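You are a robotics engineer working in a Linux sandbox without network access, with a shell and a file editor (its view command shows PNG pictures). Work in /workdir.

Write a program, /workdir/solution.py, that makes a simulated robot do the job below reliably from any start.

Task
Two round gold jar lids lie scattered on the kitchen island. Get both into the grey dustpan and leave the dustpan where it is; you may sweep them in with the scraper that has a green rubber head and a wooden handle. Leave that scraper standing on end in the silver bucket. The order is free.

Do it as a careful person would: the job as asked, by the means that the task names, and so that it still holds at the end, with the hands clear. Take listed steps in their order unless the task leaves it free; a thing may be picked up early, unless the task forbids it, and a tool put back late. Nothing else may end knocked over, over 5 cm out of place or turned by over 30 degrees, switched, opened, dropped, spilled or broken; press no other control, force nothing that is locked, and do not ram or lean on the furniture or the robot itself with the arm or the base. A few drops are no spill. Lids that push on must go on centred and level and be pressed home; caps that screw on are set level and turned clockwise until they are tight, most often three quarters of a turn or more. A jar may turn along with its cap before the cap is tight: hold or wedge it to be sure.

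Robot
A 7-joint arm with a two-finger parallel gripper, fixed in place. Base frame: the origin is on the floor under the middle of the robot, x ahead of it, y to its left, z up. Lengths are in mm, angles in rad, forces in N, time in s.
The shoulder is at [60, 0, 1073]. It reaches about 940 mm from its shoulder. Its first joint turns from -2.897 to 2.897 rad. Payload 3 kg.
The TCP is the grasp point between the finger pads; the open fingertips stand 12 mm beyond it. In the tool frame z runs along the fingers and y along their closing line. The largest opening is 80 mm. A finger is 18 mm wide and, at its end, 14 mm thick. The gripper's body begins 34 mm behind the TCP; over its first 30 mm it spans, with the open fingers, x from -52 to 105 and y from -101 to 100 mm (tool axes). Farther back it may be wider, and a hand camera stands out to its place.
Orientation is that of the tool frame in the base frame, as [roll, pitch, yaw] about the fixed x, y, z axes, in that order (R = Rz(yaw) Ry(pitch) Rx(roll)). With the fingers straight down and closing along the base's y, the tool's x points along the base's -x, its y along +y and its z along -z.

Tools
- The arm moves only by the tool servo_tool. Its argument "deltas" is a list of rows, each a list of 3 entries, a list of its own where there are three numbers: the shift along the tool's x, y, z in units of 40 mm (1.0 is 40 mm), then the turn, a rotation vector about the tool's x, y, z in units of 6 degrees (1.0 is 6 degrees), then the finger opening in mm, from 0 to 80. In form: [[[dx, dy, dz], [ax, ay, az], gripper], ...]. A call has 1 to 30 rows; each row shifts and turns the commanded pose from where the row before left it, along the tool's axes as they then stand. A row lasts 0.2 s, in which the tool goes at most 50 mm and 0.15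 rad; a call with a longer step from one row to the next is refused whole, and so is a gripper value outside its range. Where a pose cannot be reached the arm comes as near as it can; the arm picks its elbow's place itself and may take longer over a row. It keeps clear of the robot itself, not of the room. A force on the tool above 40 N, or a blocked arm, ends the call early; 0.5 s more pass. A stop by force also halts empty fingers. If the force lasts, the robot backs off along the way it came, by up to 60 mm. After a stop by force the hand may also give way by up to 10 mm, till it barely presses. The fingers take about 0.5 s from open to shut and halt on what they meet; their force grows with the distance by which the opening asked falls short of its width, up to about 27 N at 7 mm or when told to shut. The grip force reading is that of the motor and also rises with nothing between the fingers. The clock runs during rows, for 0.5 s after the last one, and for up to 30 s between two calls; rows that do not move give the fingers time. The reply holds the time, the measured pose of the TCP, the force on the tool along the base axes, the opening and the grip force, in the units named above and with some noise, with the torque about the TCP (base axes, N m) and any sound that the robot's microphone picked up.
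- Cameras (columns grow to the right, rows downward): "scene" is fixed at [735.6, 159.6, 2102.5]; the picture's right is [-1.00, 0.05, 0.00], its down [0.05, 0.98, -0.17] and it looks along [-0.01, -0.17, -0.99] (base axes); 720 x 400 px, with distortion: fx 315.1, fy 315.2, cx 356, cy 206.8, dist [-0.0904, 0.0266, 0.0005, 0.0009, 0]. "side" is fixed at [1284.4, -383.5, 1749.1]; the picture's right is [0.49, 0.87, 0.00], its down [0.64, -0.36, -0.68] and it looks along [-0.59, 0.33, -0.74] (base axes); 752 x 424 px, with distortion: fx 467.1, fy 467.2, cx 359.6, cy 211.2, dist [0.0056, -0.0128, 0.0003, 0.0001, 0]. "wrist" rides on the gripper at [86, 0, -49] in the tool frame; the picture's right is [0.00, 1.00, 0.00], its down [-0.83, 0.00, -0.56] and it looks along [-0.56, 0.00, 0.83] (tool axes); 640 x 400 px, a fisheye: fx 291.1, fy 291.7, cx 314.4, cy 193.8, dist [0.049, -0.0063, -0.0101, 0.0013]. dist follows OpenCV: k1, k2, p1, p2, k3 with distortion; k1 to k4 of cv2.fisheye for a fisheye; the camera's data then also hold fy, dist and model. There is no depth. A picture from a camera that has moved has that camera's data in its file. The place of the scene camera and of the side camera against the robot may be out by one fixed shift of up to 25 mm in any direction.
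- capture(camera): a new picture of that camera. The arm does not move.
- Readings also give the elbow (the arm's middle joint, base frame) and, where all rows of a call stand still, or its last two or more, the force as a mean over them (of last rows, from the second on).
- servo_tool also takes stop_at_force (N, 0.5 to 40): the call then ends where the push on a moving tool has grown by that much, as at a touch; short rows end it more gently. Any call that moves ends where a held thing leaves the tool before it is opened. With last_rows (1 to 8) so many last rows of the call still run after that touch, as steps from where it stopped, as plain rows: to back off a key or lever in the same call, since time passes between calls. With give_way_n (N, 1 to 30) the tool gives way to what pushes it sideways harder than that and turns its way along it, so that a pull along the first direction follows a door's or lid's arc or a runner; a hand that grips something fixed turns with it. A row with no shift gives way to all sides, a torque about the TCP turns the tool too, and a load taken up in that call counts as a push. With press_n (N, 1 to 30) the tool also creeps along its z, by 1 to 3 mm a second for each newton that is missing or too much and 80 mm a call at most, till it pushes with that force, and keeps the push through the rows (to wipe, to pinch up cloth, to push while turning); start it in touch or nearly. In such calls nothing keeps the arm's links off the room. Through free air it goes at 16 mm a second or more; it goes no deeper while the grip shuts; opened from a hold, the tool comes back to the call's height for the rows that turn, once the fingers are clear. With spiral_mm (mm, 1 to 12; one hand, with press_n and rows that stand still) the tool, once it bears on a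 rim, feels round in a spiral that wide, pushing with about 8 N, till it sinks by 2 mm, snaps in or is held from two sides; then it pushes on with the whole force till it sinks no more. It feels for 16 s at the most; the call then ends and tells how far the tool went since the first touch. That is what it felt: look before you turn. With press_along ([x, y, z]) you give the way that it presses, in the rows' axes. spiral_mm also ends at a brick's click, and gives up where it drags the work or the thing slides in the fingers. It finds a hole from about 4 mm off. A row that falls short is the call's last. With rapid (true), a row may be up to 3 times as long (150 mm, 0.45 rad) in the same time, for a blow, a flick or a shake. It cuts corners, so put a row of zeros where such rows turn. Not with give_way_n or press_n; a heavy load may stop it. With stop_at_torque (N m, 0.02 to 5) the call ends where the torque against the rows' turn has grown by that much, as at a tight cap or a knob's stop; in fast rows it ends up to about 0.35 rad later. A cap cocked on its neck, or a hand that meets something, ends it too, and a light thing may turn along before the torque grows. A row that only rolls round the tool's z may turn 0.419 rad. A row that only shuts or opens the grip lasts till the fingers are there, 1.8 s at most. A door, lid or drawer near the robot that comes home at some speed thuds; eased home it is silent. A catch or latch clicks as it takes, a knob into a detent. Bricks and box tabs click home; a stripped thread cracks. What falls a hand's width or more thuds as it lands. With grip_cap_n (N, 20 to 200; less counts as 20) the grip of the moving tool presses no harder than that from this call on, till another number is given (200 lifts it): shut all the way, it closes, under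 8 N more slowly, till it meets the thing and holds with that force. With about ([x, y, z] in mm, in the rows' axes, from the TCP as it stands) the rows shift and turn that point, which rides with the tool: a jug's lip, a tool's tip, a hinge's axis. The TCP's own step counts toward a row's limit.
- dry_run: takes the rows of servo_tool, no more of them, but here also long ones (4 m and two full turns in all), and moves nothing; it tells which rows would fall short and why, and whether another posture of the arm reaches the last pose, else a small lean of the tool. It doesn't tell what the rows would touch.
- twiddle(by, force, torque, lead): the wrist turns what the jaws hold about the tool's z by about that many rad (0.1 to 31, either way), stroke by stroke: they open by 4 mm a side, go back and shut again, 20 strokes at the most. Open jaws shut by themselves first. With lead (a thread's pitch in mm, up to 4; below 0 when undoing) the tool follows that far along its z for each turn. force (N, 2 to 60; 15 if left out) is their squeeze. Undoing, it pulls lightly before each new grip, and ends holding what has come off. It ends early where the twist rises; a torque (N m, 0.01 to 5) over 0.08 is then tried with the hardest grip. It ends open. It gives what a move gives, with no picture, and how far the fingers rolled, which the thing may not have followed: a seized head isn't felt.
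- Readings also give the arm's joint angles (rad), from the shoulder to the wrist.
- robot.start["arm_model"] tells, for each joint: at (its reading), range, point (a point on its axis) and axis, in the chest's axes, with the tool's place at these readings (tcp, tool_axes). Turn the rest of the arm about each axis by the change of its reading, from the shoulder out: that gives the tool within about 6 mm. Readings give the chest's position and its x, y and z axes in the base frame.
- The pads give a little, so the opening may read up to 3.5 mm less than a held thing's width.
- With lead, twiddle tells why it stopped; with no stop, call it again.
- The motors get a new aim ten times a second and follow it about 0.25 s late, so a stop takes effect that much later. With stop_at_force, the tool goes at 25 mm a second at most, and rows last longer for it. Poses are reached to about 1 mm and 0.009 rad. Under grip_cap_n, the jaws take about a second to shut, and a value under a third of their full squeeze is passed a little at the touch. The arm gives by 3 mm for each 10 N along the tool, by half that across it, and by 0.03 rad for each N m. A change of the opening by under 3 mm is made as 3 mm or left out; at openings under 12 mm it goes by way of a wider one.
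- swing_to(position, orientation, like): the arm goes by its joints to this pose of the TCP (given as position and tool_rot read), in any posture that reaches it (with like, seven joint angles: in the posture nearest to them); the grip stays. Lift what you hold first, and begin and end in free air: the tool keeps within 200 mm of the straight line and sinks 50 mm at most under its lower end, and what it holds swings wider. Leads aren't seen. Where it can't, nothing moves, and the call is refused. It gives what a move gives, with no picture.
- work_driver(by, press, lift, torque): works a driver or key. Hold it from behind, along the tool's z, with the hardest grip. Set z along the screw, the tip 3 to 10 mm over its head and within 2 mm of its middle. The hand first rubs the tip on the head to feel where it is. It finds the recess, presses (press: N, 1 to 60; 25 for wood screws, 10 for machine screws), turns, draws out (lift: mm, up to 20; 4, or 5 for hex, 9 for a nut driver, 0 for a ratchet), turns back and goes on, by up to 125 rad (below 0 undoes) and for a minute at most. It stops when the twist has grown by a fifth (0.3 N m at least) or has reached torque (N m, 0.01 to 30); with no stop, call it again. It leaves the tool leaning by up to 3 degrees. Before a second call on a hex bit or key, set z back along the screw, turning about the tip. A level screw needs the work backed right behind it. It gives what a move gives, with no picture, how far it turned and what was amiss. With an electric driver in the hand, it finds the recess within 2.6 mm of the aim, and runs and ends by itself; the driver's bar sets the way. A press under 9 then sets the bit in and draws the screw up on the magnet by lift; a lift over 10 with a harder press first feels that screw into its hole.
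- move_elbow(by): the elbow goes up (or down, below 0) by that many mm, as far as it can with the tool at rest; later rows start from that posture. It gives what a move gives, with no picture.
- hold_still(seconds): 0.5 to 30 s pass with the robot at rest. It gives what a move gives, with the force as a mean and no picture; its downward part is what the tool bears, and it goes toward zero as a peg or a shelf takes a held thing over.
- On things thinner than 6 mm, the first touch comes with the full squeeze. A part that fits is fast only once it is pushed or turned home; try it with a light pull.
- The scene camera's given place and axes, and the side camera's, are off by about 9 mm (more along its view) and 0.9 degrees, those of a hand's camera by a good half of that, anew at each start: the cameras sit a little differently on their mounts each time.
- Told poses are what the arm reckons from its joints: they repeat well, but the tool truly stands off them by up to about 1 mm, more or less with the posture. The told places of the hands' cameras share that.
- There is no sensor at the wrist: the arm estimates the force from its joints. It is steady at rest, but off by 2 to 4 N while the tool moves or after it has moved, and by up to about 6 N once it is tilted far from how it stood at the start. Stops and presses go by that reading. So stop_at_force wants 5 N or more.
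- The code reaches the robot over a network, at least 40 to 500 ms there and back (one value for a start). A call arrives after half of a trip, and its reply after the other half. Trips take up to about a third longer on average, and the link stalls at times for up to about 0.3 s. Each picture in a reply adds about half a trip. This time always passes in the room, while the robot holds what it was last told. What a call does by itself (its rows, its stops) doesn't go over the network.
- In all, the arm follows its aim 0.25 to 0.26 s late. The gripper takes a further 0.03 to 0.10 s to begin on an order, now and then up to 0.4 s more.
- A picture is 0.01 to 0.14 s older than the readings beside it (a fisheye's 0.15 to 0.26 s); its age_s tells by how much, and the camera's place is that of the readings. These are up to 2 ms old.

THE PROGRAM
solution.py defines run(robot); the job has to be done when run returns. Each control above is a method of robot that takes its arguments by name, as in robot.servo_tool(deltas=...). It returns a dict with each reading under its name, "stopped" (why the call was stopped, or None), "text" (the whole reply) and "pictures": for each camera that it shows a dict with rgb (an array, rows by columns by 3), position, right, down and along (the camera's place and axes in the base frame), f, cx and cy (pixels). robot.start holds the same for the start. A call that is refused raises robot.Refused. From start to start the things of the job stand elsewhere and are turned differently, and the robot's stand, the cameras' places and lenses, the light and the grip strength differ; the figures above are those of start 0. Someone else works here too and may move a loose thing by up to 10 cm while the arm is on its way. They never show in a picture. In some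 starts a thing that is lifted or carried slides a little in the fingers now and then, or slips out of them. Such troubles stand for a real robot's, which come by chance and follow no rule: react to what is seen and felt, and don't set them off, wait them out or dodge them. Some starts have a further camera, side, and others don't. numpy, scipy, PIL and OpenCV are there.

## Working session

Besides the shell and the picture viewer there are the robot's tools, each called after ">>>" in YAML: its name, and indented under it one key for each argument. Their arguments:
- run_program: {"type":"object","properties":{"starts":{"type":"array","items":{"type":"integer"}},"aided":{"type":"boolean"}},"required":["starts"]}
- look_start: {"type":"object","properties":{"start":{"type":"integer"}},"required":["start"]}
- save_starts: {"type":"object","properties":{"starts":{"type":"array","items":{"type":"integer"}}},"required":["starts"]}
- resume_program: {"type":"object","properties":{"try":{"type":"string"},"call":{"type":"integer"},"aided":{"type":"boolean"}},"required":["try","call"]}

Start 0 reads:
time_s: 0.0
position: [309.9, -291.5, 1298.6]
tool_rot: [3.141, 0.0, -3.141]
force: [0.0, 0.0, 0.0]
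ft_torque: [0.0, 0.0, 0.0]
finger_gap: 80.0
gripper_force: 0.1
joint angles: [-0.401, -0.536, -0.316, 1.979, -0.161, 1.676, -0.693]
elbow: [-37.0, 13.0, 1385.0]
chest position: [-0.1, -0.0, 1072.9]
chest axes: [[1.0, -0.0004, 0.0], [0.0004, 1.0, 0.0], [0.0, 0.0, 1.0]]
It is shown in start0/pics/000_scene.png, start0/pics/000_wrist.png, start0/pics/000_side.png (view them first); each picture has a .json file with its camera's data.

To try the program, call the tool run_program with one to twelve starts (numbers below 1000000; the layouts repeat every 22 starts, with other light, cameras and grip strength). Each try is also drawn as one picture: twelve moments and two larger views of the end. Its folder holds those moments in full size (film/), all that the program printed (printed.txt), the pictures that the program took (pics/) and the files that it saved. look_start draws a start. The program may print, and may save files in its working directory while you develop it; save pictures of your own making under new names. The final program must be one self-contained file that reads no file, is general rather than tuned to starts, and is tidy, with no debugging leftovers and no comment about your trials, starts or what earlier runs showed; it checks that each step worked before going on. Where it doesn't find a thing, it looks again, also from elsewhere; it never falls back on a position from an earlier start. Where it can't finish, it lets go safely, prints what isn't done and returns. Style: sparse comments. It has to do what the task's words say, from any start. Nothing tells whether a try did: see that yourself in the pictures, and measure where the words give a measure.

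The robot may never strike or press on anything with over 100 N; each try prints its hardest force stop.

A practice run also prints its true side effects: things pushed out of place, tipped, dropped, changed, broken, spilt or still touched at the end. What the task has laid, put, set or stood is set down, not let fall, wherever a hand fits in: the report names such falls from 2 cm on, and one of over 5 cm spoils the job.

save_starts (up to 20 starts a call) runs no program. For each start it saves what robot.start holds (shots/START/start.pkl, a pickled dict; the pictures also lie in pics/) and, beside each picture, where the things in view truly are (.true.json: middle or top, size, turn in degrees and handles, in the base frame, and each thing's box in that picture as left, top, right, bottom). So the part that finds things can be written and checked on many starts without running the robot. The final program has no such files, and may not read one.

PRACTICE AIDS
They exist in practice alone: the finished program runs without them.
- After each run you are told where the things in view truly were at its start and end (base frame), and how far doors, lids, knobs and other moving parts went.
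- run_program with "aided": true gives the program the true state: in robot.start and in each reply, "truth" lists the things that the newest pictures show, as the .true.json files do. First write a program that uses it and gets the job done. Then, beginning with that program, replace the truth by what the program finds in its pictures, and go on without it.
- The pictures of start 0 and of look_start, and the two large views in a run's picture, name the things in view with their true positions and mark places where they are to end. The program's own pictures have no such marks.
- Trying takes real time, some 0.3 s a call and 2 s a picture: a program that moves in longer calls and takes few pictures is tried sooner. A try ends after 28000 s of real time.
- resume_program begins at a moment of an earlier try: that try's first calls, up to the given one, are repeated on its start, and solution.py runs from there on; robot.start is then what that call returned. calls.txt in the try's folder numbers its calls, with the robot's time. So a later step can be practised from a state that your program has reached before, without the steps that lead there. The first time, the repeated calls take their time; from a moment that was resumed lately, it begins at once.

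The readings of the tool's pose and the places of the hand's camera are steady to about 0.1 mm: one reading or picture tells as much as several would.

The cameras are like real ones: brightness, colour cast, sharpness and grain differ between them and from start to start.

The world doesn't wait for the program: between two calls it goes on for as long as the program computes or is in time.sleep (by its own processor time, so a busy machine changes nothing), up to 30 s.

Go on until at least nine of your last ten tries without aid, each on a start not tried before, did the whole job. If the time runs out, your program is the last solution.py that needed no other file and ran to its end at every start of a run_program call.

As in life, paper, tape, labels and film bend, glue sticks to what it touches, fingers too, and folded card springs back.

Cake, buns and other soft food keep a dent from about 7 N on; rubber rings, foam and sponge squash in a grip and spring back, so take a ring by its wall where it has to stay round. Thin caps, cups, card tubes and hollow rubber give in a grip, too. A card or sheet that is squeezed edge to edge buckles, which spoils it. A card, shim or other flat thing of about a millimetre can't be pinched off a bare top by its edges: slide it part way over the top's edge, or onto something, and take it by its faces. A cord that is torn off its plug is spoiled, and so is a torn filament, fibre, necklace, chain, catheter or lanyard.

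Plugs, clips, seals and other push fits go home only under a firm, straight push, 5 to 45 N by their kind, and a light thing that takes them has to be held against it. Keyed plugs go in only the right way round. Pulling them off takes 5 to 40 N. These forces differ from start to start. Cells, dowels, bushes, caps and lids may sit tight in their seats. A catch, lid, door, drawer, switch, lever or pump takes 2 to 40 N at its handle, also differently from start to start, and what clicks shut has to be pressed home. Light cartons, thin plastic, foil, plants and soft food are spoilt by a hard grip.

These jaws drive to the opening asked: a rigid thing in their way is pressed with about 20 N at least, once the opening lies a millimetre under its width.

```bash
cd /workdir; ls -laR . | head -50; cat start0/pics/*.json; nproc; free -g; python3 -c "import cv2, numpy, scipy; print(cv2.__version__, numpy.__version__, scipy.__version__)"
```

```text
.:
total 16
drwxr-xr-x  4 agent agent 4096 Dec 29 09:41 .
drwxr-xr-x 22 root  root  4096 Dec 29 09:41 ..
drwxr-xr-x  2 agent agent 4096 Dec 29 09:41 pics
drwxr-xr-x  3 agent agent 4096 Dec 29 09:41 start0

./pics:
total 8
drwxr-xr-x 2 agent agent 4096 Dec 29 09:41 .
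drwxr-xr-x 4 agent agent 4096 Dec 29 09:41 ..

./start0:
total 12
drwxr-xr-x 3 agent agent 4096 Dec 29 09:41 .
drwxr-xr-x 4 agent agent 4096 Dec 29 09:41 ..
drwxr-xr-x 2 agent agent 4096 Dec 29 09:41 pics

./start0/pics:
total 1244
drwxr-xr-x 2 agent agent   4096 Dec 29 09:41 .
drwxr-xr-x 3 agent agent   4096 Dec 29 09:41 ..
-rw-r--r-- 1 agent agent    273 Jan  1  1970 000_scene.json
-rw-r--r-- 1 agent agent 391885 Jan  1  1970 000_scene.png
-rw-r--r-- 1 agent agent    274 Jan  1  1970 000_side.json
-rw-r--r-- 1 agent agent 482499 Jan  1  1970 000_side.png
-rw-r--r-- 1 agent agent    272 Jan  1  1970 000_wrist.json
-rw-r--r-- 1 agent agent 373373 Jan  1  1970 000_wrist.png
{"position": [735.6, 159.6, 2102.5], "right": [-0.9986, 0.0533, 0.0], "down": [0.0525, 0.9842, -0.1688], "along": [-0.009, -0.1686, -0.9856], "f": 315.1, "cx": 356.0, "cy": 206.8, "fy": 315.2, "dist": [-0.0904, 0.0266, 0.0005, 0.0009, 0], "model": "radial", "age_s": 0.132}{"position": [1284.4, -383.5, 1749.1], "right": [0.4856, 0.8742, 0.0], "down": [0.644, -0.3578, -0.6762], "along": [-0.5911, 0.3284, -0.7367], "f": 467.1, "cx": 359.6, "cy": 211.2, "fy": 467.2, "dist": [0.0056, -0.0128, 0.0003, 0.0001, 0], "model": "radial", "age_s": 0.108}{"position": [224.1, -290.9, 1347.4], "right": [-0.0006, 1.0, -0.0009], "down": [0.8274, 0.0009, 0.5616], "along": [0.5616, -0.0004, -0.8274], "f": 291.1, "cx": 314.4, "cy": 193.8, "fy": 291.7, "dist": [0.049, -0.0063, -0.0101, 0.0013], "model": "fisheye", "age_s": 0.227}2
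               total        used        free      shared  buff/cache   available
Mem:               3           0           3           0           0           3
Swap:              0           0           0
4.12.0 2.3.5 1.16.1
```

View /workdir/start0/pics/000_scene.png

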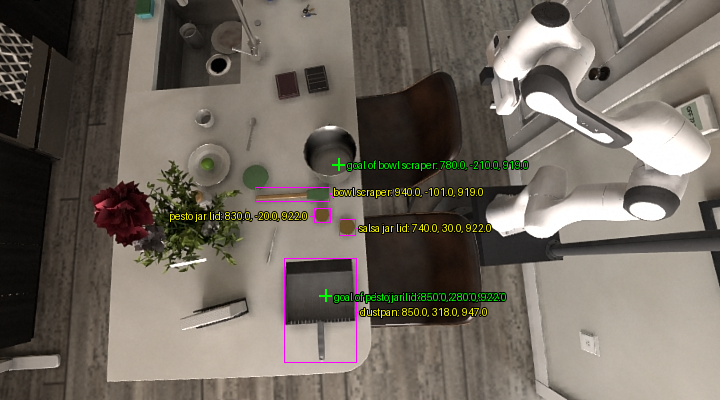

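View /workdir/start0/pics/000_wrist.png

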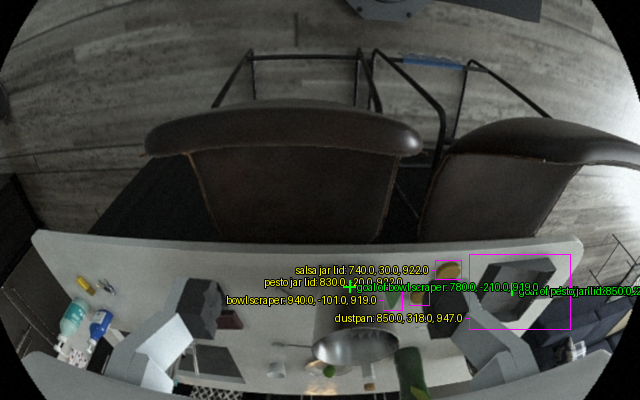

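View /workdir/start0/pics/000_side.png

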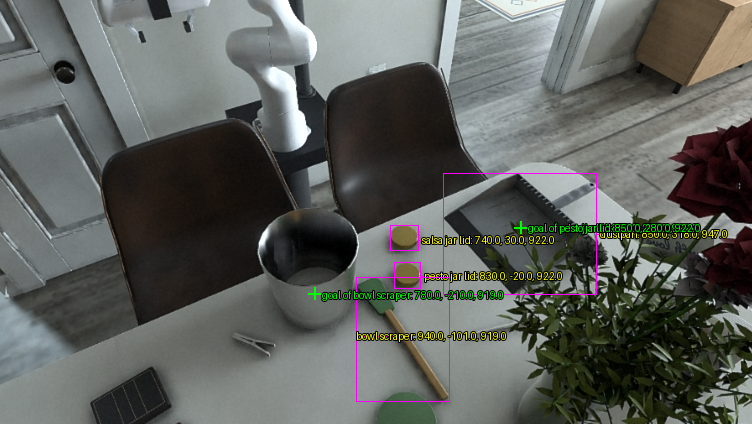

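>>> save_starts:
  starts: [0,1,2,3,4,5,6,7,8,9,10,11,12,13,14,15,16,17,18,19]

```text
shots/0: start.pkl, pics/000_scene.true.json, pics/000_wrist.true.json, pics/000_side.true.json
shots/1: start.pkl, pics/000_scene.true.json, pics/000_wrist.true.json, pics/000_side.true.json
shots/2: start.pkl, pics/000_scene.true.json, pics/000_wrist.true.json, pics/000_side.true.json
shots/3: start.pkl, pics/000_scene.true.json, pics/000_wrist.true.json, pics/000_side.true.json
shots/4: start.pkl, pics/000_scene.true.json, pics/000_wrist.true.json, pics/000_side.true.json
shots/5: start.pkl, pics/000_scene.true.json, pics/000_wrist.true.json, pics/000_side.true.json
shots/6: start.pkl, pics/000_scene.true.json, pics/000_wrist.true.json, pics/000_side.true.json
shots/7: start.pkl, pics/000_scene.true.json, pics/000_wrist.true.json, pics/000_side.true.json
shots/8: start.pkl, pics/000_scene.true.json, pics/000_wrist.true.json, pics/000_side.true.json
shots/9: start.pkl, pics/000_scene.true.json, pics/000_wrist.true.json, pics/000_side.true.json
shots/10: start.pkl, pics/000_scene.true.json, pics/000_wrist.true.json, pics/000_side.true.json
shots/11: start.pkl, pics/000_scene.true.json, pics/000_wrist.true.json, pics/000_side.true.json
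shots/12: start.pkl, pics/000_scene.true.json, pics/000_wrist.true.json, pics/000_side.true.json
shots/13: start.pkl, pics/000_scene.true.json, pics/000_wrist.true.json, pics/000_side.true.json
shots/14: start.pkl, pics/000_scene.true.json, pics/000_wrist.true.json, pics/000_side.true.json
shots/15: start.pkl, pics/000_scene.true.json, pics/000_wrist.true.json, pics/000_side.true.json
shots/16: start.pkl, pics/000_scene.true.json, pics/000_wrist.true.json, pics/000_side.true.json
shots/17: start.pkl, pics/000_scene.true.json, pics/000_wrist.true.json, pics/000_side.true.json
shots/18: start.pkl, pics/000_scene.true.json, pics/000_wrist.true.json, pics/000_side.true.json
shots/19: start.pkl, pics/000_scene.true.json, pics/000_wrist.true.json, pics/000_side.true.json
```

```bash
cd /workdir; ls shots/0 shots/0/pics; cat shots/0/pics/000_scene.true.json; echo; python3 -c "
import pickle
s=pickle.load(open('shots/0/start.pkl','rb'))
for k,v in s.items():
    if k=='pictures':
        for c,p in v.items(): print(c,{a:(b.shape if hasattr(b,'shape') else b) for a,b in p.items()})
    else: print(k,':',v)
"
```

```text
shots/0:
pics
start.pkl

shots/0/pics:
000_scene.json
000_scene.png
000_scene.true.json
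000_side.json
000_side.png
000_side.true.json
000_wrist.json
000_wrist.png
000_wrist.true.json
{"time_s": 0.0, "things": [{"name": "salsa jar lid", "centre": [740.0, 30.0, 922.0], "size": [61.0, 61.0, 15.0], "yaw": 180.0, "tilt": 0, "foot_top_z": [915.0, 930.0], "box": [339, 219, 355, 235]}, {"name": "dustpan", "centre": [850.0, 318.0, 947.0], "size": [343.0, 245.0, 64.0], "yaw": -90.0, "tilt": 0, "foot_top_z": [915.0, 979.0], "handles": [[850.0, 436.0, 964.0]], "box": [284, 258, 356, 362]}, {"name": "pesto jar lid", "centre": [830.0, -20.0, 922.0], "size": [54.0, 54.0, 15.0], "yaw": 180.0, "tilt": 0, "foot_top_z": [915.0, 930.0], "box": [314, 208, 330, 222]}, {"name": "bowl scraper", "centre": [940.0, -101.0, 919.0], "size": [280.0, 53.0, 9.0], "yaw": 180.0, "tilt": 0, "foot_top_z": [915.0, 924.0], "box": [255, 187, 329, 201]}, {"name": "ice bucket", "top": [780.0, -210.0, 919.0], "size": [107.0, 107.0], "yaw": 180.0}]}
stopped : None
text : time_s: 0.0
position: [309.9, -291.5, 1298.6]
tool_rot: [3.141, 0.0, -3.141]
force: [0.0, 0.0, 0.0]
ft_torque: [0.0, 0.0, 0.0]
finger_gap: 80.0
gripper_force: 0.1
joint angles: [-0.401, -0.536, -0.316, 1.979, -0.161, 1.676, -0.693]
elbow: [-37.0, 13.0, 1385.0]
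chest position: [-0.1, -0.0, 1072.9]
chest axes: [[1.0, -0.0004, 0.0], [0.0004, 1.0, 0.0], [0.0, 0.0, 1.0]]
time_s : 0.0
position : [309.9, -291.5, 1298.6]
tool_rot : [3.141, 0.0, -3.141]
force : [0.0, 0.0, 0.0]
ft_torque : [0.0, 0.0, 0.0]
finger_gap : 80.0
gripper_force : 0.1
joint angles : [-0.401, -0.536, -0.316, 1.979, -0.161, 1.676, -0.693]
elbow : [-37.0, 13.0, 1385.0]
chest position : [-0.1, -0.0, 1072.9]
chest axes : [[1.0, -0.0004, 0.0], [0.0004, 1.0, 0.0], [0.0, 0.0, 1.0]]
scene {'position': (3,), 'right': (3,), 'down': (3,), 'along': (3,), 'f': 315.1, 'cx': 356.0, 'cy': 206.8, 'fy': 315.2, 'dist': (5,), 'model': 'radial', 'age_s': 0.132, 'rgb': (400, 720, 3)}
wrist {'position': (3,), 'right': (3,), 'down': (3,), 'along': (3,), 'f': 291.1, 'cx': 314.4, 'cy': 193.8, 'fy': 291.7, 'dist': (4,), 'model': 'fisheye', 'age_s': 0.227, 'rgb': (400, 640, 3)}
side {'position': (3,), 'right': (3,), 'down': (3,), 'along': (3,), 'f': 467.1, 'cx': 359.6, 'cy': 211.2, 'fy': 467.2, 'dist': (5,), 'model': 'radial', 'age_s': 0.108, 'rgb': (424, 752, 3)}
arm_model : {'at': [-0.40212, -0.53669, -0.3159, 1.98008, -0.16057, 1.67482, -0.69255], 'range': [[-2.86234, 2.86234], [-1.72788, 1.72788], [-2.86234, 2.86234], [0.10472, 3.03687], [-2.86234, 2.86234], [-0.57596, 3.12414], [-3.64774, 2.07694]], 'point': [[60.0, 0.0, 0.0], [60.0, 0.0, 0.0], [-88.7, 63.2, 271.6], [-36.7, 13.3, 311.7], [242.3, -235.4, 432.5], [242.3, -235.4, 432.5], [310.0, -291.6, 325.5]], 'axis': [[0.0, 0.0, 1.0], [0.3913, 0.9203, 0.0], [-0.4705, 0.2, 0.8594], [0.6176, 0.7703, 0.1588], [0.7654, -0.6351, 0.1038], [0.6386, 0.7695, -0.0001], [-0.0001, -0.0001, -1.0]], 'slides': [False, False, False, False, False, False, False], 'tcp': [310.0, -291.6, 225.5], 'tool_axes': [[-1.0, 0.0001, 0.0001], [0.0001, 1.0, -0.0001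], [-0.0001, -0.0001, -1.0]]}
```

>>> save_starts:
  starts: [20,21,22,23,24,25,26,27,28,29,30,31,32,33,34,35,36,37,38,39]

```text
shots/20: start.pkl, pics/000_scene.true.json, pics/000_wrist.true.json, pics/000_side.true.json
shots/21: start.pkl, pics/000_scene.true.json, pics/000_wrist.true.json, pics/000_side.true.json
shots/22: start.pkl, pics/000_scene.true.json, pics/000_wrist.true.json, pics/000_side.true.json
shots/23: start.pkl, pics/000_scene.true.json, pics/000_wrist.true.json, pics/000_side.true.json
shots/24: start.pkl, pics/000_scene.true.json, pics/000_wrist.true.json, pics/000_side.true.json
shots/25: start.pkl, pics/000_scene.true.json, pics/000_wrist.true.json, pics/000_side.true.json
shots/26: start.pkl, pics/000_scene.true.json, pics/000_wrist.true.json, pics/000_side.true.json
shots/27: start.pkl, pics/000_scene.true.json, pics/000_wrist.true.json, pics/000_side.true.json
shots/28: start.pkl, pics/000_scene.true.json, pics/000_wrist.true.json, pics/000_side.true.json
shots/29: start.pkl, pics/000_scene.true.json, pics/000_wrist.true.json, pics/000_side.true.json
shots/30: start.pkl, pics/000_scene.true.json, pics/000_wrist.true.json, pics/000_side.true.json
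shots/31: start.pkl, pics/000_scene.true.json, pics/000_wrist.true.json, pics/000_side.true.json
shots/32: start.pkl, pics/000_scene.true.json, pics/000_wrist.true.json, pics/000_side.true.json
shots/33: start.pkl, pics/000_scene.true.json, pics/000_wrist.true.json, pics/000_side.true.json
shots/34: start.pkl, pics/000_scene.true.json, pics/000_wrist.true.json, pics/000_side.true.json
shots/35: start.pkl, pics/000_scene.true.json, pics/000_wrist.true.json, pics/000_side.true.json
shots/36: start.pkl, pics/000_scene.true.json, pics/000_wrist.true.json, pics/000_side.true.json
shots/37: start.pkl, pics/000_scene.true.json, pics/000_wrist.true.json, pics/000_side.true.json
shots/38: start.pkl, pics/000_scene.true.json, pics/000_wrist.true.json, pics/000_side.true.json
shots/39: start.pkl, pics/000_scene.true.json, pics/000_wrist.true.json, pics/000_side.true.json
```

```bash
cd /workdir; mkdir -p dev; cat > dev/summ.py <<'E'
import pickle,json,glob,os
for i in range(40):
    s=pickle.load(open(f'shots/{i}/start.pkl','rb'))
    t={}
    for f in sorted(glob.glob(f'shots/{i}/pics/*.true.json')):
        for th in json.load(open(f))['things']: t.setdefault(th['name'],th)
    print(i,list(s['pictures']),s['position'],s['chest position'],s['pictures']['scene']['position'], s['pictures']['scene']['rgb'].shape,s['pictures']['scene']['f'])
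    if i<23:
      for n,th in t.items(): print('    ',n,th.get('centre',th.get('top')),th['size'],th['yaw'],th.get('foot_top_z'),th.get('handles',''))
E
python3 dev/summ.py
```

```text
0 ['scene', 'wrist', 'side'] [309.9, -291.5, 1298.6] [-0.1, -0.0, 1072.9] [ 735.6  159.6 2102.5] (400, 720, 3) 315.1
     salsa jar lid [740.0, 30.0, 922.0] [61.0, 61.0, 15.0] 180.0 [915.0, 930.0] 
     dustpan [850.0, 318.0, 947.0] [343.0, 245.0, 64.0] -90.0 [915.0, 979.0] [[850.0, 436.0, 964.0]]
     pesto jar lid [830.0, -20.0, 922.0] [54.0, 54.0, 15.0] 180.0 [915.0, 930.0] 
     bowl scraper [940.0, -101.0, 919.0] [280.0, 53.0, 9.0] 180.0 [915.0, 924.0] 
     ice bucket [780.0, -210.0, 919.0] [107.0, 107.0] 180.0 None 
1 ['scene', 'wrist', 'side'] [358.3, 388.8, 1217.6] [0.2, 0.1, 1073.0] [ 361.4  341.9 1940.2] (400, 720, 3) 472.2
     salsa jar lid [670.0, 140.0, 922.0] [61.0, 61.0, 15.0] -90.0 [915.0, 930.0] 
     dustpan [382.0, 250.0, 947.0] [343.0, 245.0, 64.0] 0.0 [915.0, 979.0] [[263.0, 250.0, 964.0]]
     pesto jar lid [720.0, 230.0, 922.0] [54.0, 54.0, 15.0] -90.0 [915.0, 930.0] 
     bowl scraper [815.0, 333.0, 919.0] [280.0, 53.0, 9.0] -177.0 [915.0, 924.0] 
     napkin pack [390.0, 600.0, 997.0] [165.0, 36.0, 155.0] -78.0 [920.0, 1075.0] 
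     napkin holder [390.0, 600.0, 981.0] [170.0, 58.0, 133.0] -78.0 [915.0, 1048.0] 
     bouquet [689.0, 592.0, 1227.0] [382.0, 311.0, 600.0] -90.0 [927.0, 1527.0] 
     pen [620.0, 420.0, 919.0] [142.0, 9.0, 9.0] -15.0 [915.0, 924.0] 
     flower vase [670.0, 590.0, 1025.0] [112.0, 109.0, 221.0] -90.0 [915.0, 1136.0] 
2 ['scene', 'wrist', 'side'] [414.9, 30.4, 1243.3] [-0.1, 0.0, 1073.0] [ 923.7  230.6 1918.4] (400, 720, 3) 322.2
     salsa jar lid [670.0, 140.0, 922.0] [61.0, 61.0, 15.0] -90.0 [915.0, 930.0] 
     dustpan [382.0, 250.0, 947.0] [343.0, 245.0, 64.0] 0.0 [915.0, 979.0] [[264.0, 250.0, 964.0]]
     pesto jar lid [720.0, 230.0, 922.0] [54.0, 54.0, 15.0] -90.0 [915.0, 930.0] 
     bowl scraper [851.0, 348.0, 919.0] [280.0, 53.0, 9.0] 176.0 [915.0, 924.0] 
     ice bucket [910.0, 180.0, 919.0] [107.0, 107.0] -90.0 None 
3 ['scene', 'wrist', 'side'] [402.9, -22.8, 1189.5] [-0.1, 0.1, 1072.9] [ 642.    95.8 1962.1] (400, 720, 3) 437.7
     salsa jar lid [670.0, 140.0, 922.0] [61.0, 61.0, 15.0] -90.0 [915.0, 930.0] 
     dustpan [382.0, 250.0, 947.0] [343.0, 245.0, 64.0] 0.0 [915.0, 979.0] [[264.0, 250.0, 964.0]]
     pesto jar lid [720.0, 230.0, 922.0] [54.0, 54.0, 15.0] -90.0 [915.0, 930.0] 
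     bowl scraper [801.0, 340.0, 919.0] [280.0, 53.0, 9.0] -90.0 [915.0, 924.0] 
     ice bucket [910.0, 180.0, 919.0] [107.0, 107.0] -90.0 None 
     near bar stool [500.0, -31.0, 541.0] [494.0, 521.0, 1083.0] 180.0 [0.0, 1083.0] 
4 ['scene', 'wrist', 'side'] [368.2, 346.7, 1226.2] [-0.1, 0.1, 1072.8] [ 559.8  533.6 2281. ] (400, 720, 3) 508.2
     salsa jar lid [670.0, 140.0, 922.0] [61.0, 61.0, 15.0] -90.0 [915.0, 930.0] 
     dustpan [382.0, 250.0, 947.0] [343.0, 245.0, 64.0] 0.0 [915.0, 979.0] [[264.0, 250.0, 964.0]]
     pesto jar lid [720.0, 230.0, 922.0] [54.0, 54.0, 15.0] -90.0 [915.0, 930.0] 
     bowl scraper [809.0, 335.0, 919.0] [280.0, 53.0, 9.0] -5.0 [915.0, 924.0] 
     ice bucket [910.0, 180.0, 919.0] [107.0, 107.0] -90.0 None 
     napkin pack [390.0, 600.0, 997.0] [165.0, 36.0, 155.0] -78.0 [920.0, 1075.0] 
     napkin holder [390.0, 600.0, 981.0] [170.0, 58.0, 133.0] -78.0 [915.0, 1048.0] 
     bouquet [689.0, 592.0, 1227.0] [382.0, 311.0, 600.0] -90.0 [927.0, 1527.0] 
     pen [620.0, 420.0, 919.0] [142.0, 9.0, 9.0] -15.0 [915.0, 924.0] 
     flower vase [670.0, 590.0, 1025.0] [112.0, 109.0, 221.0] -90.0 [915.0, 1136.0] 
5 ['scene', 'wrist', 'side'] [242.2, 334.4, 1211.7] [0.1, -0.0, 1073.0] [ 608.4  126.5 1957.8] (400, 720, 3) 508.2
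     salsa jar lid [670.0, 190.0, 922.0] [61.0, 61.0, 15.0] -90.0 [915.0, 930.0] 
     dustpan [382.0, 300.0, 947.0] [343.0, 245.0, 64.0] 0.0 [915.0, 979.0] [[263.0, 300.0, 964.0]]
     pesto jar lid [720.0, 280.0, 922.0] [54.0, 54.0, 15.0] -90.0 [915.0, 930.0] 
     bowl scraper [783.0, 390.0, 919.0] [280.0, 53.0, 9.0] 175.0 [915.0, 924.0] 
     ice bucket [910.0, 230.0, 919.0] [107.0, 107.0] -90.0 None 
     napkin pack [390.0, 650.0, 997.0] [165.0, 36.0, 155.0] -78.0 [920.0, 1075.0] 
     napkin holder [390.0, 650.0, 981.0] [170.0, 58.0, 133.0] -78.0 [915.0, 1048.0] 
6 ['scene', 'wrist', 'side'] [-39.7, 408.5, 1280.9] [0.1, 0.1, 1072.8] [ 210.7  677.2 2001.6] (400, 720, 3) 494.3
     salsa jar lid [375.0, 573.0, 922.0] [61.0, 61.0, 15.0] -45.0 [915.0, 930.0] 
     dustpan [93.0, 447.0, 947.0] [343.0, 245.0, 64.0] 45.0 [915.0, 979.0] [[10.0, 363.0, 964.0]]
     pesto jar lid [346.0, 672.0, 922.0] [54.0, 54.0, 15.0] -45.0 [915.0, 930.0] 
     bowl scraper [395.0, 897.0, 919.0] [280.0, 53.0, 9.0] -148.0 [915.0, 924.0] 
     ice bucket [516.0, 771.0, 919.0] [107.0, 107.0] -45.0 None 
     napkin pack [-148.0, 700.0, 997.0] [165.0, 36.0, 155.0] -33.0 [920.0, 1075.0] 
     napkin holder [-148.0, 700.0, 981.0] [170.0, 58.0, 133.0] -33.0 [915.0, 1048.0] 
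7 ['scene', 'wrist', 'side'] [268.3, 296.3, 1272.6] [0.1, -0.1, 1072.8] [ 422.9   10.4 2004.2] (400, 720, 3) 508.2
     salsa jar lid [670.0, 90.0, 922.0] [61.0, 61.0, 15.0] -90.0 [915.0, 930.0] 
     dustpan [302.0, 320.0, 947.0] [343.0, 245.0, 64.0] -1.0 [915.0, 979.0] [[184.0, 322.0, 964.0]]
     pesto jar lid [720.0, 180.0, 922.0] [54.0, 54.0, 15.0] -90.0 [915.0, 930.0] 
     bowl scraper [914.0, 326.0, 919.0] [280.0, 53.0, 9.0] -178.0 [915.0, 924.0] 
     ice bucket [910.0, 130.0, 919.0] [107.0, 107.0] -90.0 None 
     napkin pack [390.0, 550.0, 997.0] [165.0, 36.0, 155.0] -78.0 [920.0, 1075.0] 
     napkin holder [390.0, 550.0, 981.0] [170.0, 58.0, 133.0] -78.0 [915.0, 1048.0] 
8 ['scene', 'wrist', 'side'] [359.6, -325.9, 1191.2] [-0.1, 0.0, 1073.0] [ 819.8  242.4 2027.4] (400, 720, 3) 296.8
     salsa jar lid [740.0, 30.0, 922.0] [61.0, 61.0, 15.0] 180.0 [915.0, 930.0] 
     dustpan [850.0, 318.0, 947.0] [343.0, 245.0, 64.0] -90.0 [915.0, 979.0] [[850.0, 436.0, 964.0]]
     pesto jar lid [830.0, -20.0, 922.0] [54.0, 54.0, 15.0] 180.0 [915.0, 930.0] 
     bowl scraper [920.0, -10.0, 919.0] [280.0, 53.0, 9.0] -91.0 [915.0, 924.0] 
     ice bucket [780.0, -210.0, 919.0] [107.0, 107.0] 180.0 None 
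     far bar stool [569.0, -340.0, 541.0] [494.0, 521.0, 1083.0] 90.0 [0.0, 1083.0] 
9 ['scene', 'wrist', 'side'] [381.1, 339.3, 1250.4] [-0.1, -0.0, 1073.0] [ 570.7  391.2 1958.2] (400, 720, 3) 508.2
     salsa jar lid [670.0, 190.0, 922.0] [61.0, 61.0, 15.0] -90.0 [915.0, 930.0] 
     dustpan [382.0, 300.0, 947.0] [343.0, 245.0, 64.0] 0.0 [915.0, 979.0] [[264.0, 300.0, 964.0]]
     pesto jar lid [720.0, 280.0, 922.0] [54.0, 54.0, 15.0] -90.0 [915.0, 930.0] 
     bowl scraper [711.0, 392.0, 919.0] [280.0, 53.0, 9.0] -180.0 [915.0, 924.0] 
     ice bucket [910.0, 230.0, 919.0] [107.0, 107.0] -90.0 None 
     napkin pack [390.0, 650.0, 997.0] [165.0, 36.0, 155.0] -78.0 [920.0, 1075.0] 
     napkin holder [390.0, 650.0, 981.0] [170.0, 58.0, 133.0] -78.0 [915.0, 1048.0] 
     pen [620.0, 470.0, 919.0] [142.0, 9.0, 9.0] -15.0 [915.0, 924.0] 
     bouquet [689.0, 642.0, 1227.0] [382.0, 311.0, 600.0] -90.0 [927.0, 1527.0] 
10 ['scene', 'wrist', 'side'] [383.3, 347.1, 1210.2] [-0.1, -0.0, 1073.0] [ 397.2  175.4 1953.7] (400, 720, 3) 320.2
     salsa jar lid [670.0, 140.0, 922.0] [61.0, 61.0, 15.0] -90.0 [915.0, 930.0] 
     dustpan [382.0, 250.0, 947.0] [343.0, 245.0, 64.0] 0.0 [915.0, 979.0] [[264.0, 250.0, 964.0]]
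     pesto jar lid [720.0, 230.0, 922.0] [54.0, 54.0, 15.0] -90.0 [915.0, 930.0] 
     bowl scraper [819.0, 327.0, 919.0] [280.0, 53.0, 9.0] 178.0 [915.0, 924.0] 
     ice bucket [910.0, 180.0, 919.0] [107.0, 107.0] -90.0 None 
     napkin pack [390.0, 600.0, 997.0] [165.0, 36.0, 155.0] -78.0 [920.0, 1075.0] 
     napkin holder [390.0, 600.0, 981.0] [170.0, 58.0, 133.0] -78.0 [915.0, 1048.0] 
     pen [620.0, 420.0, 919.0] [142.0, 9.0, 9.0] -15.0 [915.0, 924.0] 
     bouquet [689.0, 592.0, 1227.0] [382.0, 311.0, 600.0] -90.0 [927.0, 1527.0] 
     flower vase [670.0, 590.0, 1025.0] [112.0, 109.0, 221.0] -90.0 [915.0, 1136.0] 
11 ['scene', 'wrist', 'side'] [379.8, -117.1, 1280.4] [-0.2, 0.0, 1073.0] [ 648.4  240.3 1973.8] (400, 720, 3) 426.3
     salsa jar lid [670.0, 90.0, 922.0] [61.0, 61.0, 15.0] -90.0 [915.0, 930.0] 
     dustpan [382.0, 200.0, 947.0] [343.0, 245.0, 64.0] 0.0 [915.0, 979.0] [[263.0, 200.0, 964.0]]
     pesto jar lid [720.0, 180.0, 922.0] [54.0, 54.0, 15.0] -90.0 [915.0, 930.0] 
     bowl scraper [833.0, 277.0, 919.0] [280.0, 53.0, 9.0] -173.0 [915.0, 924.0] 
     ice bucket [910.0, 130.0, 919.0] [107.0, 107.0] -90.0 None 
12 ['scene', 'wrist', 'side'] [-0.8, 485.2, 1285.7] [-0.0, 0.3, 1073.1] [ 296.7  325.8 1938.8] (400, 720, 3) 508.2
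     salsa jar lid [375.0, 573.0, 922.0] [61.0, 61.0, 15.0] -45.0 [915.0, 930.0] 
     dustpan [93.0, 447.0, 947.0] [343.0, 245.0, 64.0] 45.0 [915.0, 979.0] [[9.0, 363.0, 964.0]]
     pesto jar lid [346.0, 672.0, 922.0] [54.0, 54.0, 15.0] -45.0 [915.0, 930.0] 
     bowl scraper [288.0, 767.0, 919.0] [280.0, 53.0, 9.0] -134.0 [915.0, 924.0] 
     ice bucket [516.0, 771.0, 919.0] [107.0, 107.0] -45.0 None 
     napkin pack [-149.0, 700.0, 997.0] [165.0, 36.0, 155.0] -33.0 [920.0, 1075.0] 
     napkin holder [-149.0, 700.0, 981.0] [170.0, 58.0, 133.0] -33.0 [915.0, 1048.0] 
     bouquet [68.0, 906.0, 1227.0] [382.0, 311.0, 600.0] -45.0 [927.0, 1527.0] 
13 ['scene', 'wrist', 'side'] [492.5, 260.7, 1194.3] [-0.1, -0.1, 1073.1] [ 442.3  -78.1 1909.4] (400, 720, 3) 508.2
     salsa jar lid [670.0, 140.0, 922.0] [61.0, 61.0, 15.0] -90.0 [915.0, 930.0] 
     dustpan [382.0, 250.0, 947.0] [343.0, 245.0, 64.0] 0.0 [915.0, 979.0] [[264.0, 250.0, 964.0]]
     pesto jar lid [720.0, 230.0, 922.0] [54.0, 54.0, 15.0] -90.0 [915.0, 930.0] 
     bowl scraper [760.0, 321.0, 919.0] [280.0, 53.0, 9.0] -175.0 [915.0, 924.0] 
     pen [620.0, 420.0, 919.0] [142.0, 9.0, 9.0] -15.0 [915.0, 924.0] 
     bouquet [689.0, 592.0, 1227.0] [382.0, 311.0, 600.0] -90.0 [927.0, 1527.0] 
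     napkin pack [390.0, 600.0, 997.0] [165.0, 36.0, 155.0] -78.0 [920.0, 1075.0] 
     flower vase [670.0, 590.0, 1025.0] [112.0, 109.0, 221.0] -90.0 [915.0, 1136.0] 
     napkin holder [390.0, 600.0, 981.0] [170.0, 58.0, 133.0] -78.0 [915.0, 1048.0] 
14 ['scene', 'wrist', 'side'] [362.9, -230.3, 1277.2] [-0.0, -0.0, 1072.9] [ 984.2  190.8 2007.7] (400, 720, 3) 320.9
     salsa jar lid [740.0, 30.0, 922.0] [61.0, 61.0, 15.0] 180.0 [915.0, 930.0] 
     dustpan [850.0, 318.0, 947.0] [343.0, 245.0, 64.0] -90.0 [915.0, 979.0] [[850.0, 436.0, 964.0]]
     pesto jar lid [830.0, -20.0, 922.0] [54.0, 54.0, 15.0] 180.0 [915.0, 930.0] 
     bowl scraper [940.0, -101.0, 919.0] [280.0, 53.0, 9.0] 180.0 [915.0, 924.0] 
     ice bucket [780.0, -210.0, 919.0] [107.0, 107.0] 180.0 None 
15 ['scene', 'wrist', 'side'] [339.0, -306.3, 1198.8] [-0.0, 0.0, 1073.1] [ 778.    95.3 2074.3] (400, 720, 3) 313.5
     salsa jar lid [740.0, 30.0, 922.0] [61.0, 61.0, 15.0] -180.0 [915.0, 930.0] 
     dustpan [850.0, 318.0, 947.0] [343.0, 245.0, 64.0] -90.0 [915.0, 979.0] [[850.0, 437.0, 964.0]]
     pesto jar lid [830.0, -20.0, 922.0] [54.0, 54.0, 15.0] -180.0 [915.0, 930.0] 
     bowl scraper [940.0, -101.0, 919.0] [280.0, 53.0, 9.0] -180.0 [915.0, 924.0] 
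     ice bucket [780.0, -210.0, 919.0] [107.0, 107.0] -180.0 None 
     far bar stool [569.0, -340.0, 541.0] [494.0, 521.0, 1083.0] 90.0 [0.0, 1083.0] 
16 ['scene', 'wrist', 'side'] [502.5, 2.5, 1198.1] [-0.1, 0.1, 1073.0] [ 371.2  224.4 1957.5] (400, 720, 3) 325.5
     salsa jar lid [670.0, 140.0, 922.0] [61.0, 61.0, 15.0] -90.0 [915.0, 930.0] 
     dustpan [382.0, 250.0, 947.0] [343.0, 245.0, 64.0] 0.0 [915.0, 979.0] [[263.0, 250.0, 964.0]]
     pesto jar lid [720.0, 230.0, 922.0] [54.0, 54.0, 15.0] -90.0 [915.0, 930.0] 
     bowl scraper [855.0, 358.0, 919.0] [280.0, 53.0, 9.0] 167.0 [915.0, 924.0] 
     ice bucket [910.0, 180.0, 919.0] [107.0, 107.0] -90.0 None 
     near bar stool [500.0, -31.0, 541.0] [494.0, 521.0, 1083.0] 180.0 [0.0, 1083.0] 
17 ['scene', 'wrist', 'side'] [520.2, 58.0, 1213.9] [-0.1, -0.0, 1072.9] [ 876.3 -101.5 1936.1] (400, 720, 3) 414.8
     salsa jar lid [740.0, 30.0, 922.0] [61.0, 61.0, 15.0] -180.0 [915.0, 930.0] 
     dustpan [850.0, 318.0, 947.0] [343.0, 245.0, 64.0] -90.0 [915.0, 979.0] [[850.0, 437.0, 964.0]]
     pesto jar lid [830.0, -20.0, 922.0] [54.0, 54.0, 15.0] -180.0 [915.0, 930.0] 
     bowl scraper [940.0, -101.0, 919.0] [280.0, 53.0, 9.0] -180.0 [915.0, 924.0] 
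     ice bucket [780.0, -210.0, 919.0] [107.0, 107.0] -180.0 None 
     near bar stool [569.0, 200.0, 541.0] [494.0, 521.0, 1083.0] 90.0 [0.0, 1083.0] 
18 ['scene', 'wrist', 'side'] [460.2, 147.9, 1244.5] [0.0, -0.1, 1073.0] [ 993.8  512.7 2225.3] (400, 720, 3) 508.2
     salsa jar lid [670.0, 140.0, 922.0] [61.0, 61.0, 15.0] -90.0 [915.0, 930.0] 
     dustpan [382.0, 250.0, 947.0] [343.0, 245.0, 64.0] 0.0 [915.0, 979.0] [[264.0, 250.0, 964.0]]
     pesto jar lid [720.0, 230.0, 922.0] [54.0, 54.0, 15.0] -90.0 [915.0, 930.0] 
     bowl scraper [853.0, 348.0, 919.0] [280.0, 53.0, 9.0] 168.0 [915.0, 924.0] 
     ice bucket [910.0, 180.0, 919.0] [107.0, 107.0] -90.0 None 
19 ['scene', 'wrist', 'side'] [243.7, 485.4, 1272.7] [-0.1, -0.1, 1072.9] [ 611.1  223.9 1985. ] (400, 720, 3) 336.1
     salsa jar lid [670.0, 140.0, 922.0] [61.0, 61.0, 15.0] -90.0 [915.0, 930.0] 
     dustpan [382.0, 250.0, 947.0] [343.0, 245.0, 64.0] 0.0 [915.0, 979.0] [[263.0, 250.0, 964.0]]
     pesto jar lid [720.0, 230.0, 922.0] [54.0, 54.0, 15.0] -90.0 [915.0, 930.0] 
     bowl scraper [791.0, 341.0, 919.0] [280.0, 53.0, 9.0] -180.0 [915.0, 924.0] 
     ice bucket [910.0, 180.0, 919.0] [107.0, 107.0] -90.0 None 
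     napkin pack [390.0, 600.0, 997.0] [165.0, 36.0, 155.0] -78.0 [920.0, 1075.0] 
     napkin holder [390.0, 600.0, 981.0] [170.0, 58.0, 133.0] -78.0 [915.0, 1048.0] 
20 ['scene', 'wrist', 'side'] [338.6, 260.0, 1276.0] [0.0, 0.0, 1073.1] [ 698.3   63.5 1959.9] (400, 720, 3) 367.7
     salsa jar lid [670.0, 90.0, 922.0] [61.0, 61.0, 15.0] -90.0 [915.0, 930.0] 
     dustpan [382.0, 200.0, 947.0] [343.0, 245.0, 64.0] 0.0 [915.0, 979.0] [[264.0, 200.0, 964.0]]
     pesto jar lid [720.0, 180.0, 922.0] [54.0, 54.0, 15.0] -90.0 [915.0, 930.0] 
     bowl scraper [745.0, 296.0, 919.0] [280.0, 53.0, 9.0] 5.0 [915.0, 924.0] 
     ice bucket [910.0, 130.0, 919.0] [107.0, 107.0] -90.0 None 
     napkin pack [390.0, 550.0, 997.0] [165.0, 36.0, 155.0] -78.0 [920.0, 1075.0] 
     napkin holder [390.0, 550.0, 981.0] [170.0, 58.0, 133.0] -78.0 [915.0, 1048.0] 
21 ['scene', 'wrist', 'side'] [437.1, -191.0, 1201.4] [0.0, 0.2, 1072.9] [ 475.1   85.4 1967.8] (400, 720, 3) 508.2
     salsa jar lid [670.0, 140.0, 922.0] [61.0, 61.0, 15.0] -90.0 [915.0, 930.0] 
     dustpan [382.0, 250.0, 947.0] [343.0, 245.0, 64.0] 0.0 [915.0, 979.0] [[263.0, 250.0, 964.0]]
     pesto jar lid [720.0, 230.0, 922.0] [54.0, 54.0, 15.0] -90.0 [915.0, 930.0] 
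     bowl scraper [801.0, 340.0, 919.0] [280.0, 53.0, 9.0] -90.0 [915.0, 924.0] 
     ice bucket [910.0, 180.0, 919.0] [107.0, 107.0] -90.0 None 
     near bar stool [500.0, -31.0, 541.0] [494.0, 521.0, 1083.0] 180.0 [0.0, 1083.0] 
22 ['scene', 'wrist', 'side'] [419.3, -152.2, 1260.3] [0.0, 0.0, 1073.0] [ 823.7  272.4 1966.4] (400, 720, 3) 332.1
     salsa jar lid [740.0, 30.0, 922.0] [61.0, 61.0, 15.0] 180.0 [915.0, 930.0] 
     dustpan [850.0, 318.0, 947.0] [343.0, 245.0, 64.0] -90.0 [915.0, 979.0] [[850.0, 436.0, 964.0]]
     pesto jar lid [830.0, -20.0, 922.0] [54.0, 54.0, 15.0] 180.0 [915.0, 930.0] 
     bowl scraper [940.0, -101.0, 919.0] [280.0, 53.0, 9.0] 180.0 [915.0, 924.0] 
     ice bucket [780.0, -210.0, 919.0] [107.0, 107.0] 180.0 None 
23 ['scene', 'wrist', 'side'] [327.3, 325.6, 1252.9] [0.2, 0.1, 1073.0] [ 675.8  -73.4 1915.2] (400, 720, 3) 508.2
24 ['scene', 'wrist', 'side'] [501.8, 82.0, 1202.8] [-0.0, 0.1, 1072.8] [ 391.4  381.  1945.8] (400, 720, 3) 439.7
25 ['scene', 'wrist', 'side'] [536.7, 147.7, 1252.8] [0.1, -0.1, 1073.1] [ 914.7  471.4 2271.2] (400, 720, 3) 508.2
26 ['scene', 'wrist', 'side'] [279.7, 284.0, 1260.7] [0.1, 0.1, 1073.1] [ 988.4  -23.2 2223.3] (400, 720, 3) 489.2
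27 ['scene', 'wrist', 'side'] [399.0, 42.3, 1282.8] [0.0, 0.0, 1073.1] [ 698.4  297.  1953.9] (400, 720, 3) 326.4
28 ['scene', 'wrist', 'side'] [217.8, 516.0, 1206.6] [0.0, 0.1, 1073.0] [ 110.3  601.  1992.5] (400, 720, 3) 508.2
29 ['scene', 'wrist', 'side'] [544.3, -52.8, 1262.6] [0.1, 0.1, 1072.8] [ 420.5  378.  2025.5] (400, 720, 3) 421.2
30 ['scene', 'wrist', 'side'] [452.0, 129.3, 1205.2] [0.1, 0.0, 1072.9] [ 866.   173.7 1988.4] (400, 720, 3) 315.5
31 ['scene', 'wrist', 'side'] [485.1, 89.6, 1277.2] [0.2, -0.0, 1073.1] [ 455.3  447.8 1937.5] (400, 720, 3) 508.2
32 ['scene', 'wrist', 'side'] [402.2, -93.7, 1217.3] [0.0, 0.1, 1073.0] [ 469.7   79.1 1977.1] (400, 720, 3) 508.2
33 ['scene', 'wrist', 'side'] [405.1, -53.8, 1261.0] [0.0, -0.1, 1073.1] [ 697.1  124.1 1971.2] (400, 720, 3) 349.9
34 ['scene', 'wrist', 'side'] [258.2, 353.6, 1216.4] [0.0, 0.0, 1073.2] [  67.4  385.1 1934.1] (400, 720, 3) 327.0
35 ['scene', 'wrist', 'side'] [411.6, -40.4, 1235.8] [-0.1, -0.0, 1073.1] [ 641.4  221.7 1960.5] (400, 720, 3) 317.2
36 ['scene', 'wrist', 'side'] [400.1, 200.1, 1254.2] [-0.1, 0.1, 1073.1] [ 938.2 -110.8 1936.7] (400, 720, 3) 374.0
37 ['scene', 'wrist', 'side'] [417.7, -6.7, 1265.2] [0.1, 0.0, 1073.3] [ 849.2    8.5 1972.8] (400, 720, 3) 426.3
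38 ['scene', 'wrist', 'side'] [393.0, 112.4, 1196.9] [-0.1, -0.0, 1073.0] [ 476.1  264.  1972.6] (400, 720, 3) 361.6
39 ['scene', 'wrist', 'side'] [346.3, -160.3, 1226.2] [-0.0, 0.1, 1072.9] [ 727.   305.9 1981.9] (400, 720, 3) 322.7
```

```bash
cd /workdir; cat > dev/mont.py <<'E'
import pickle,sys,numpy as np,cv2
cam=sys.argv[1]; ids=[int(a) for a in sys.argv[3:]]
ims=[]
for i in ids:
    s=pickle.load(open(f'shots/{i}/start.pkl','rb'))
    im=cv2.resize(s['pictures'][cam]['rgb'][...,::-1],(720,400)).copy()
    cv2.putText(im,str(i),(5,25),0,0.9,(0,255,255),2); ims.append(im)
while len(ims)%2: ims.append(ims[0]*0)
cv2.imwrite(sys.argv[2],np.vstack([np.hstack(ims[k:k+2]) for k in range(0,len(ims),2)]))
E
python3 dev/mont.py scene dev/m1.png 1 2 3 4 5 6; python3 dev/mont.py scene dev/m2.png 7 8 9 12 13 20;  python3 dev/mont.py side dev/m3.png 1 2 3 6 7 8
```

```text
(no output)
```

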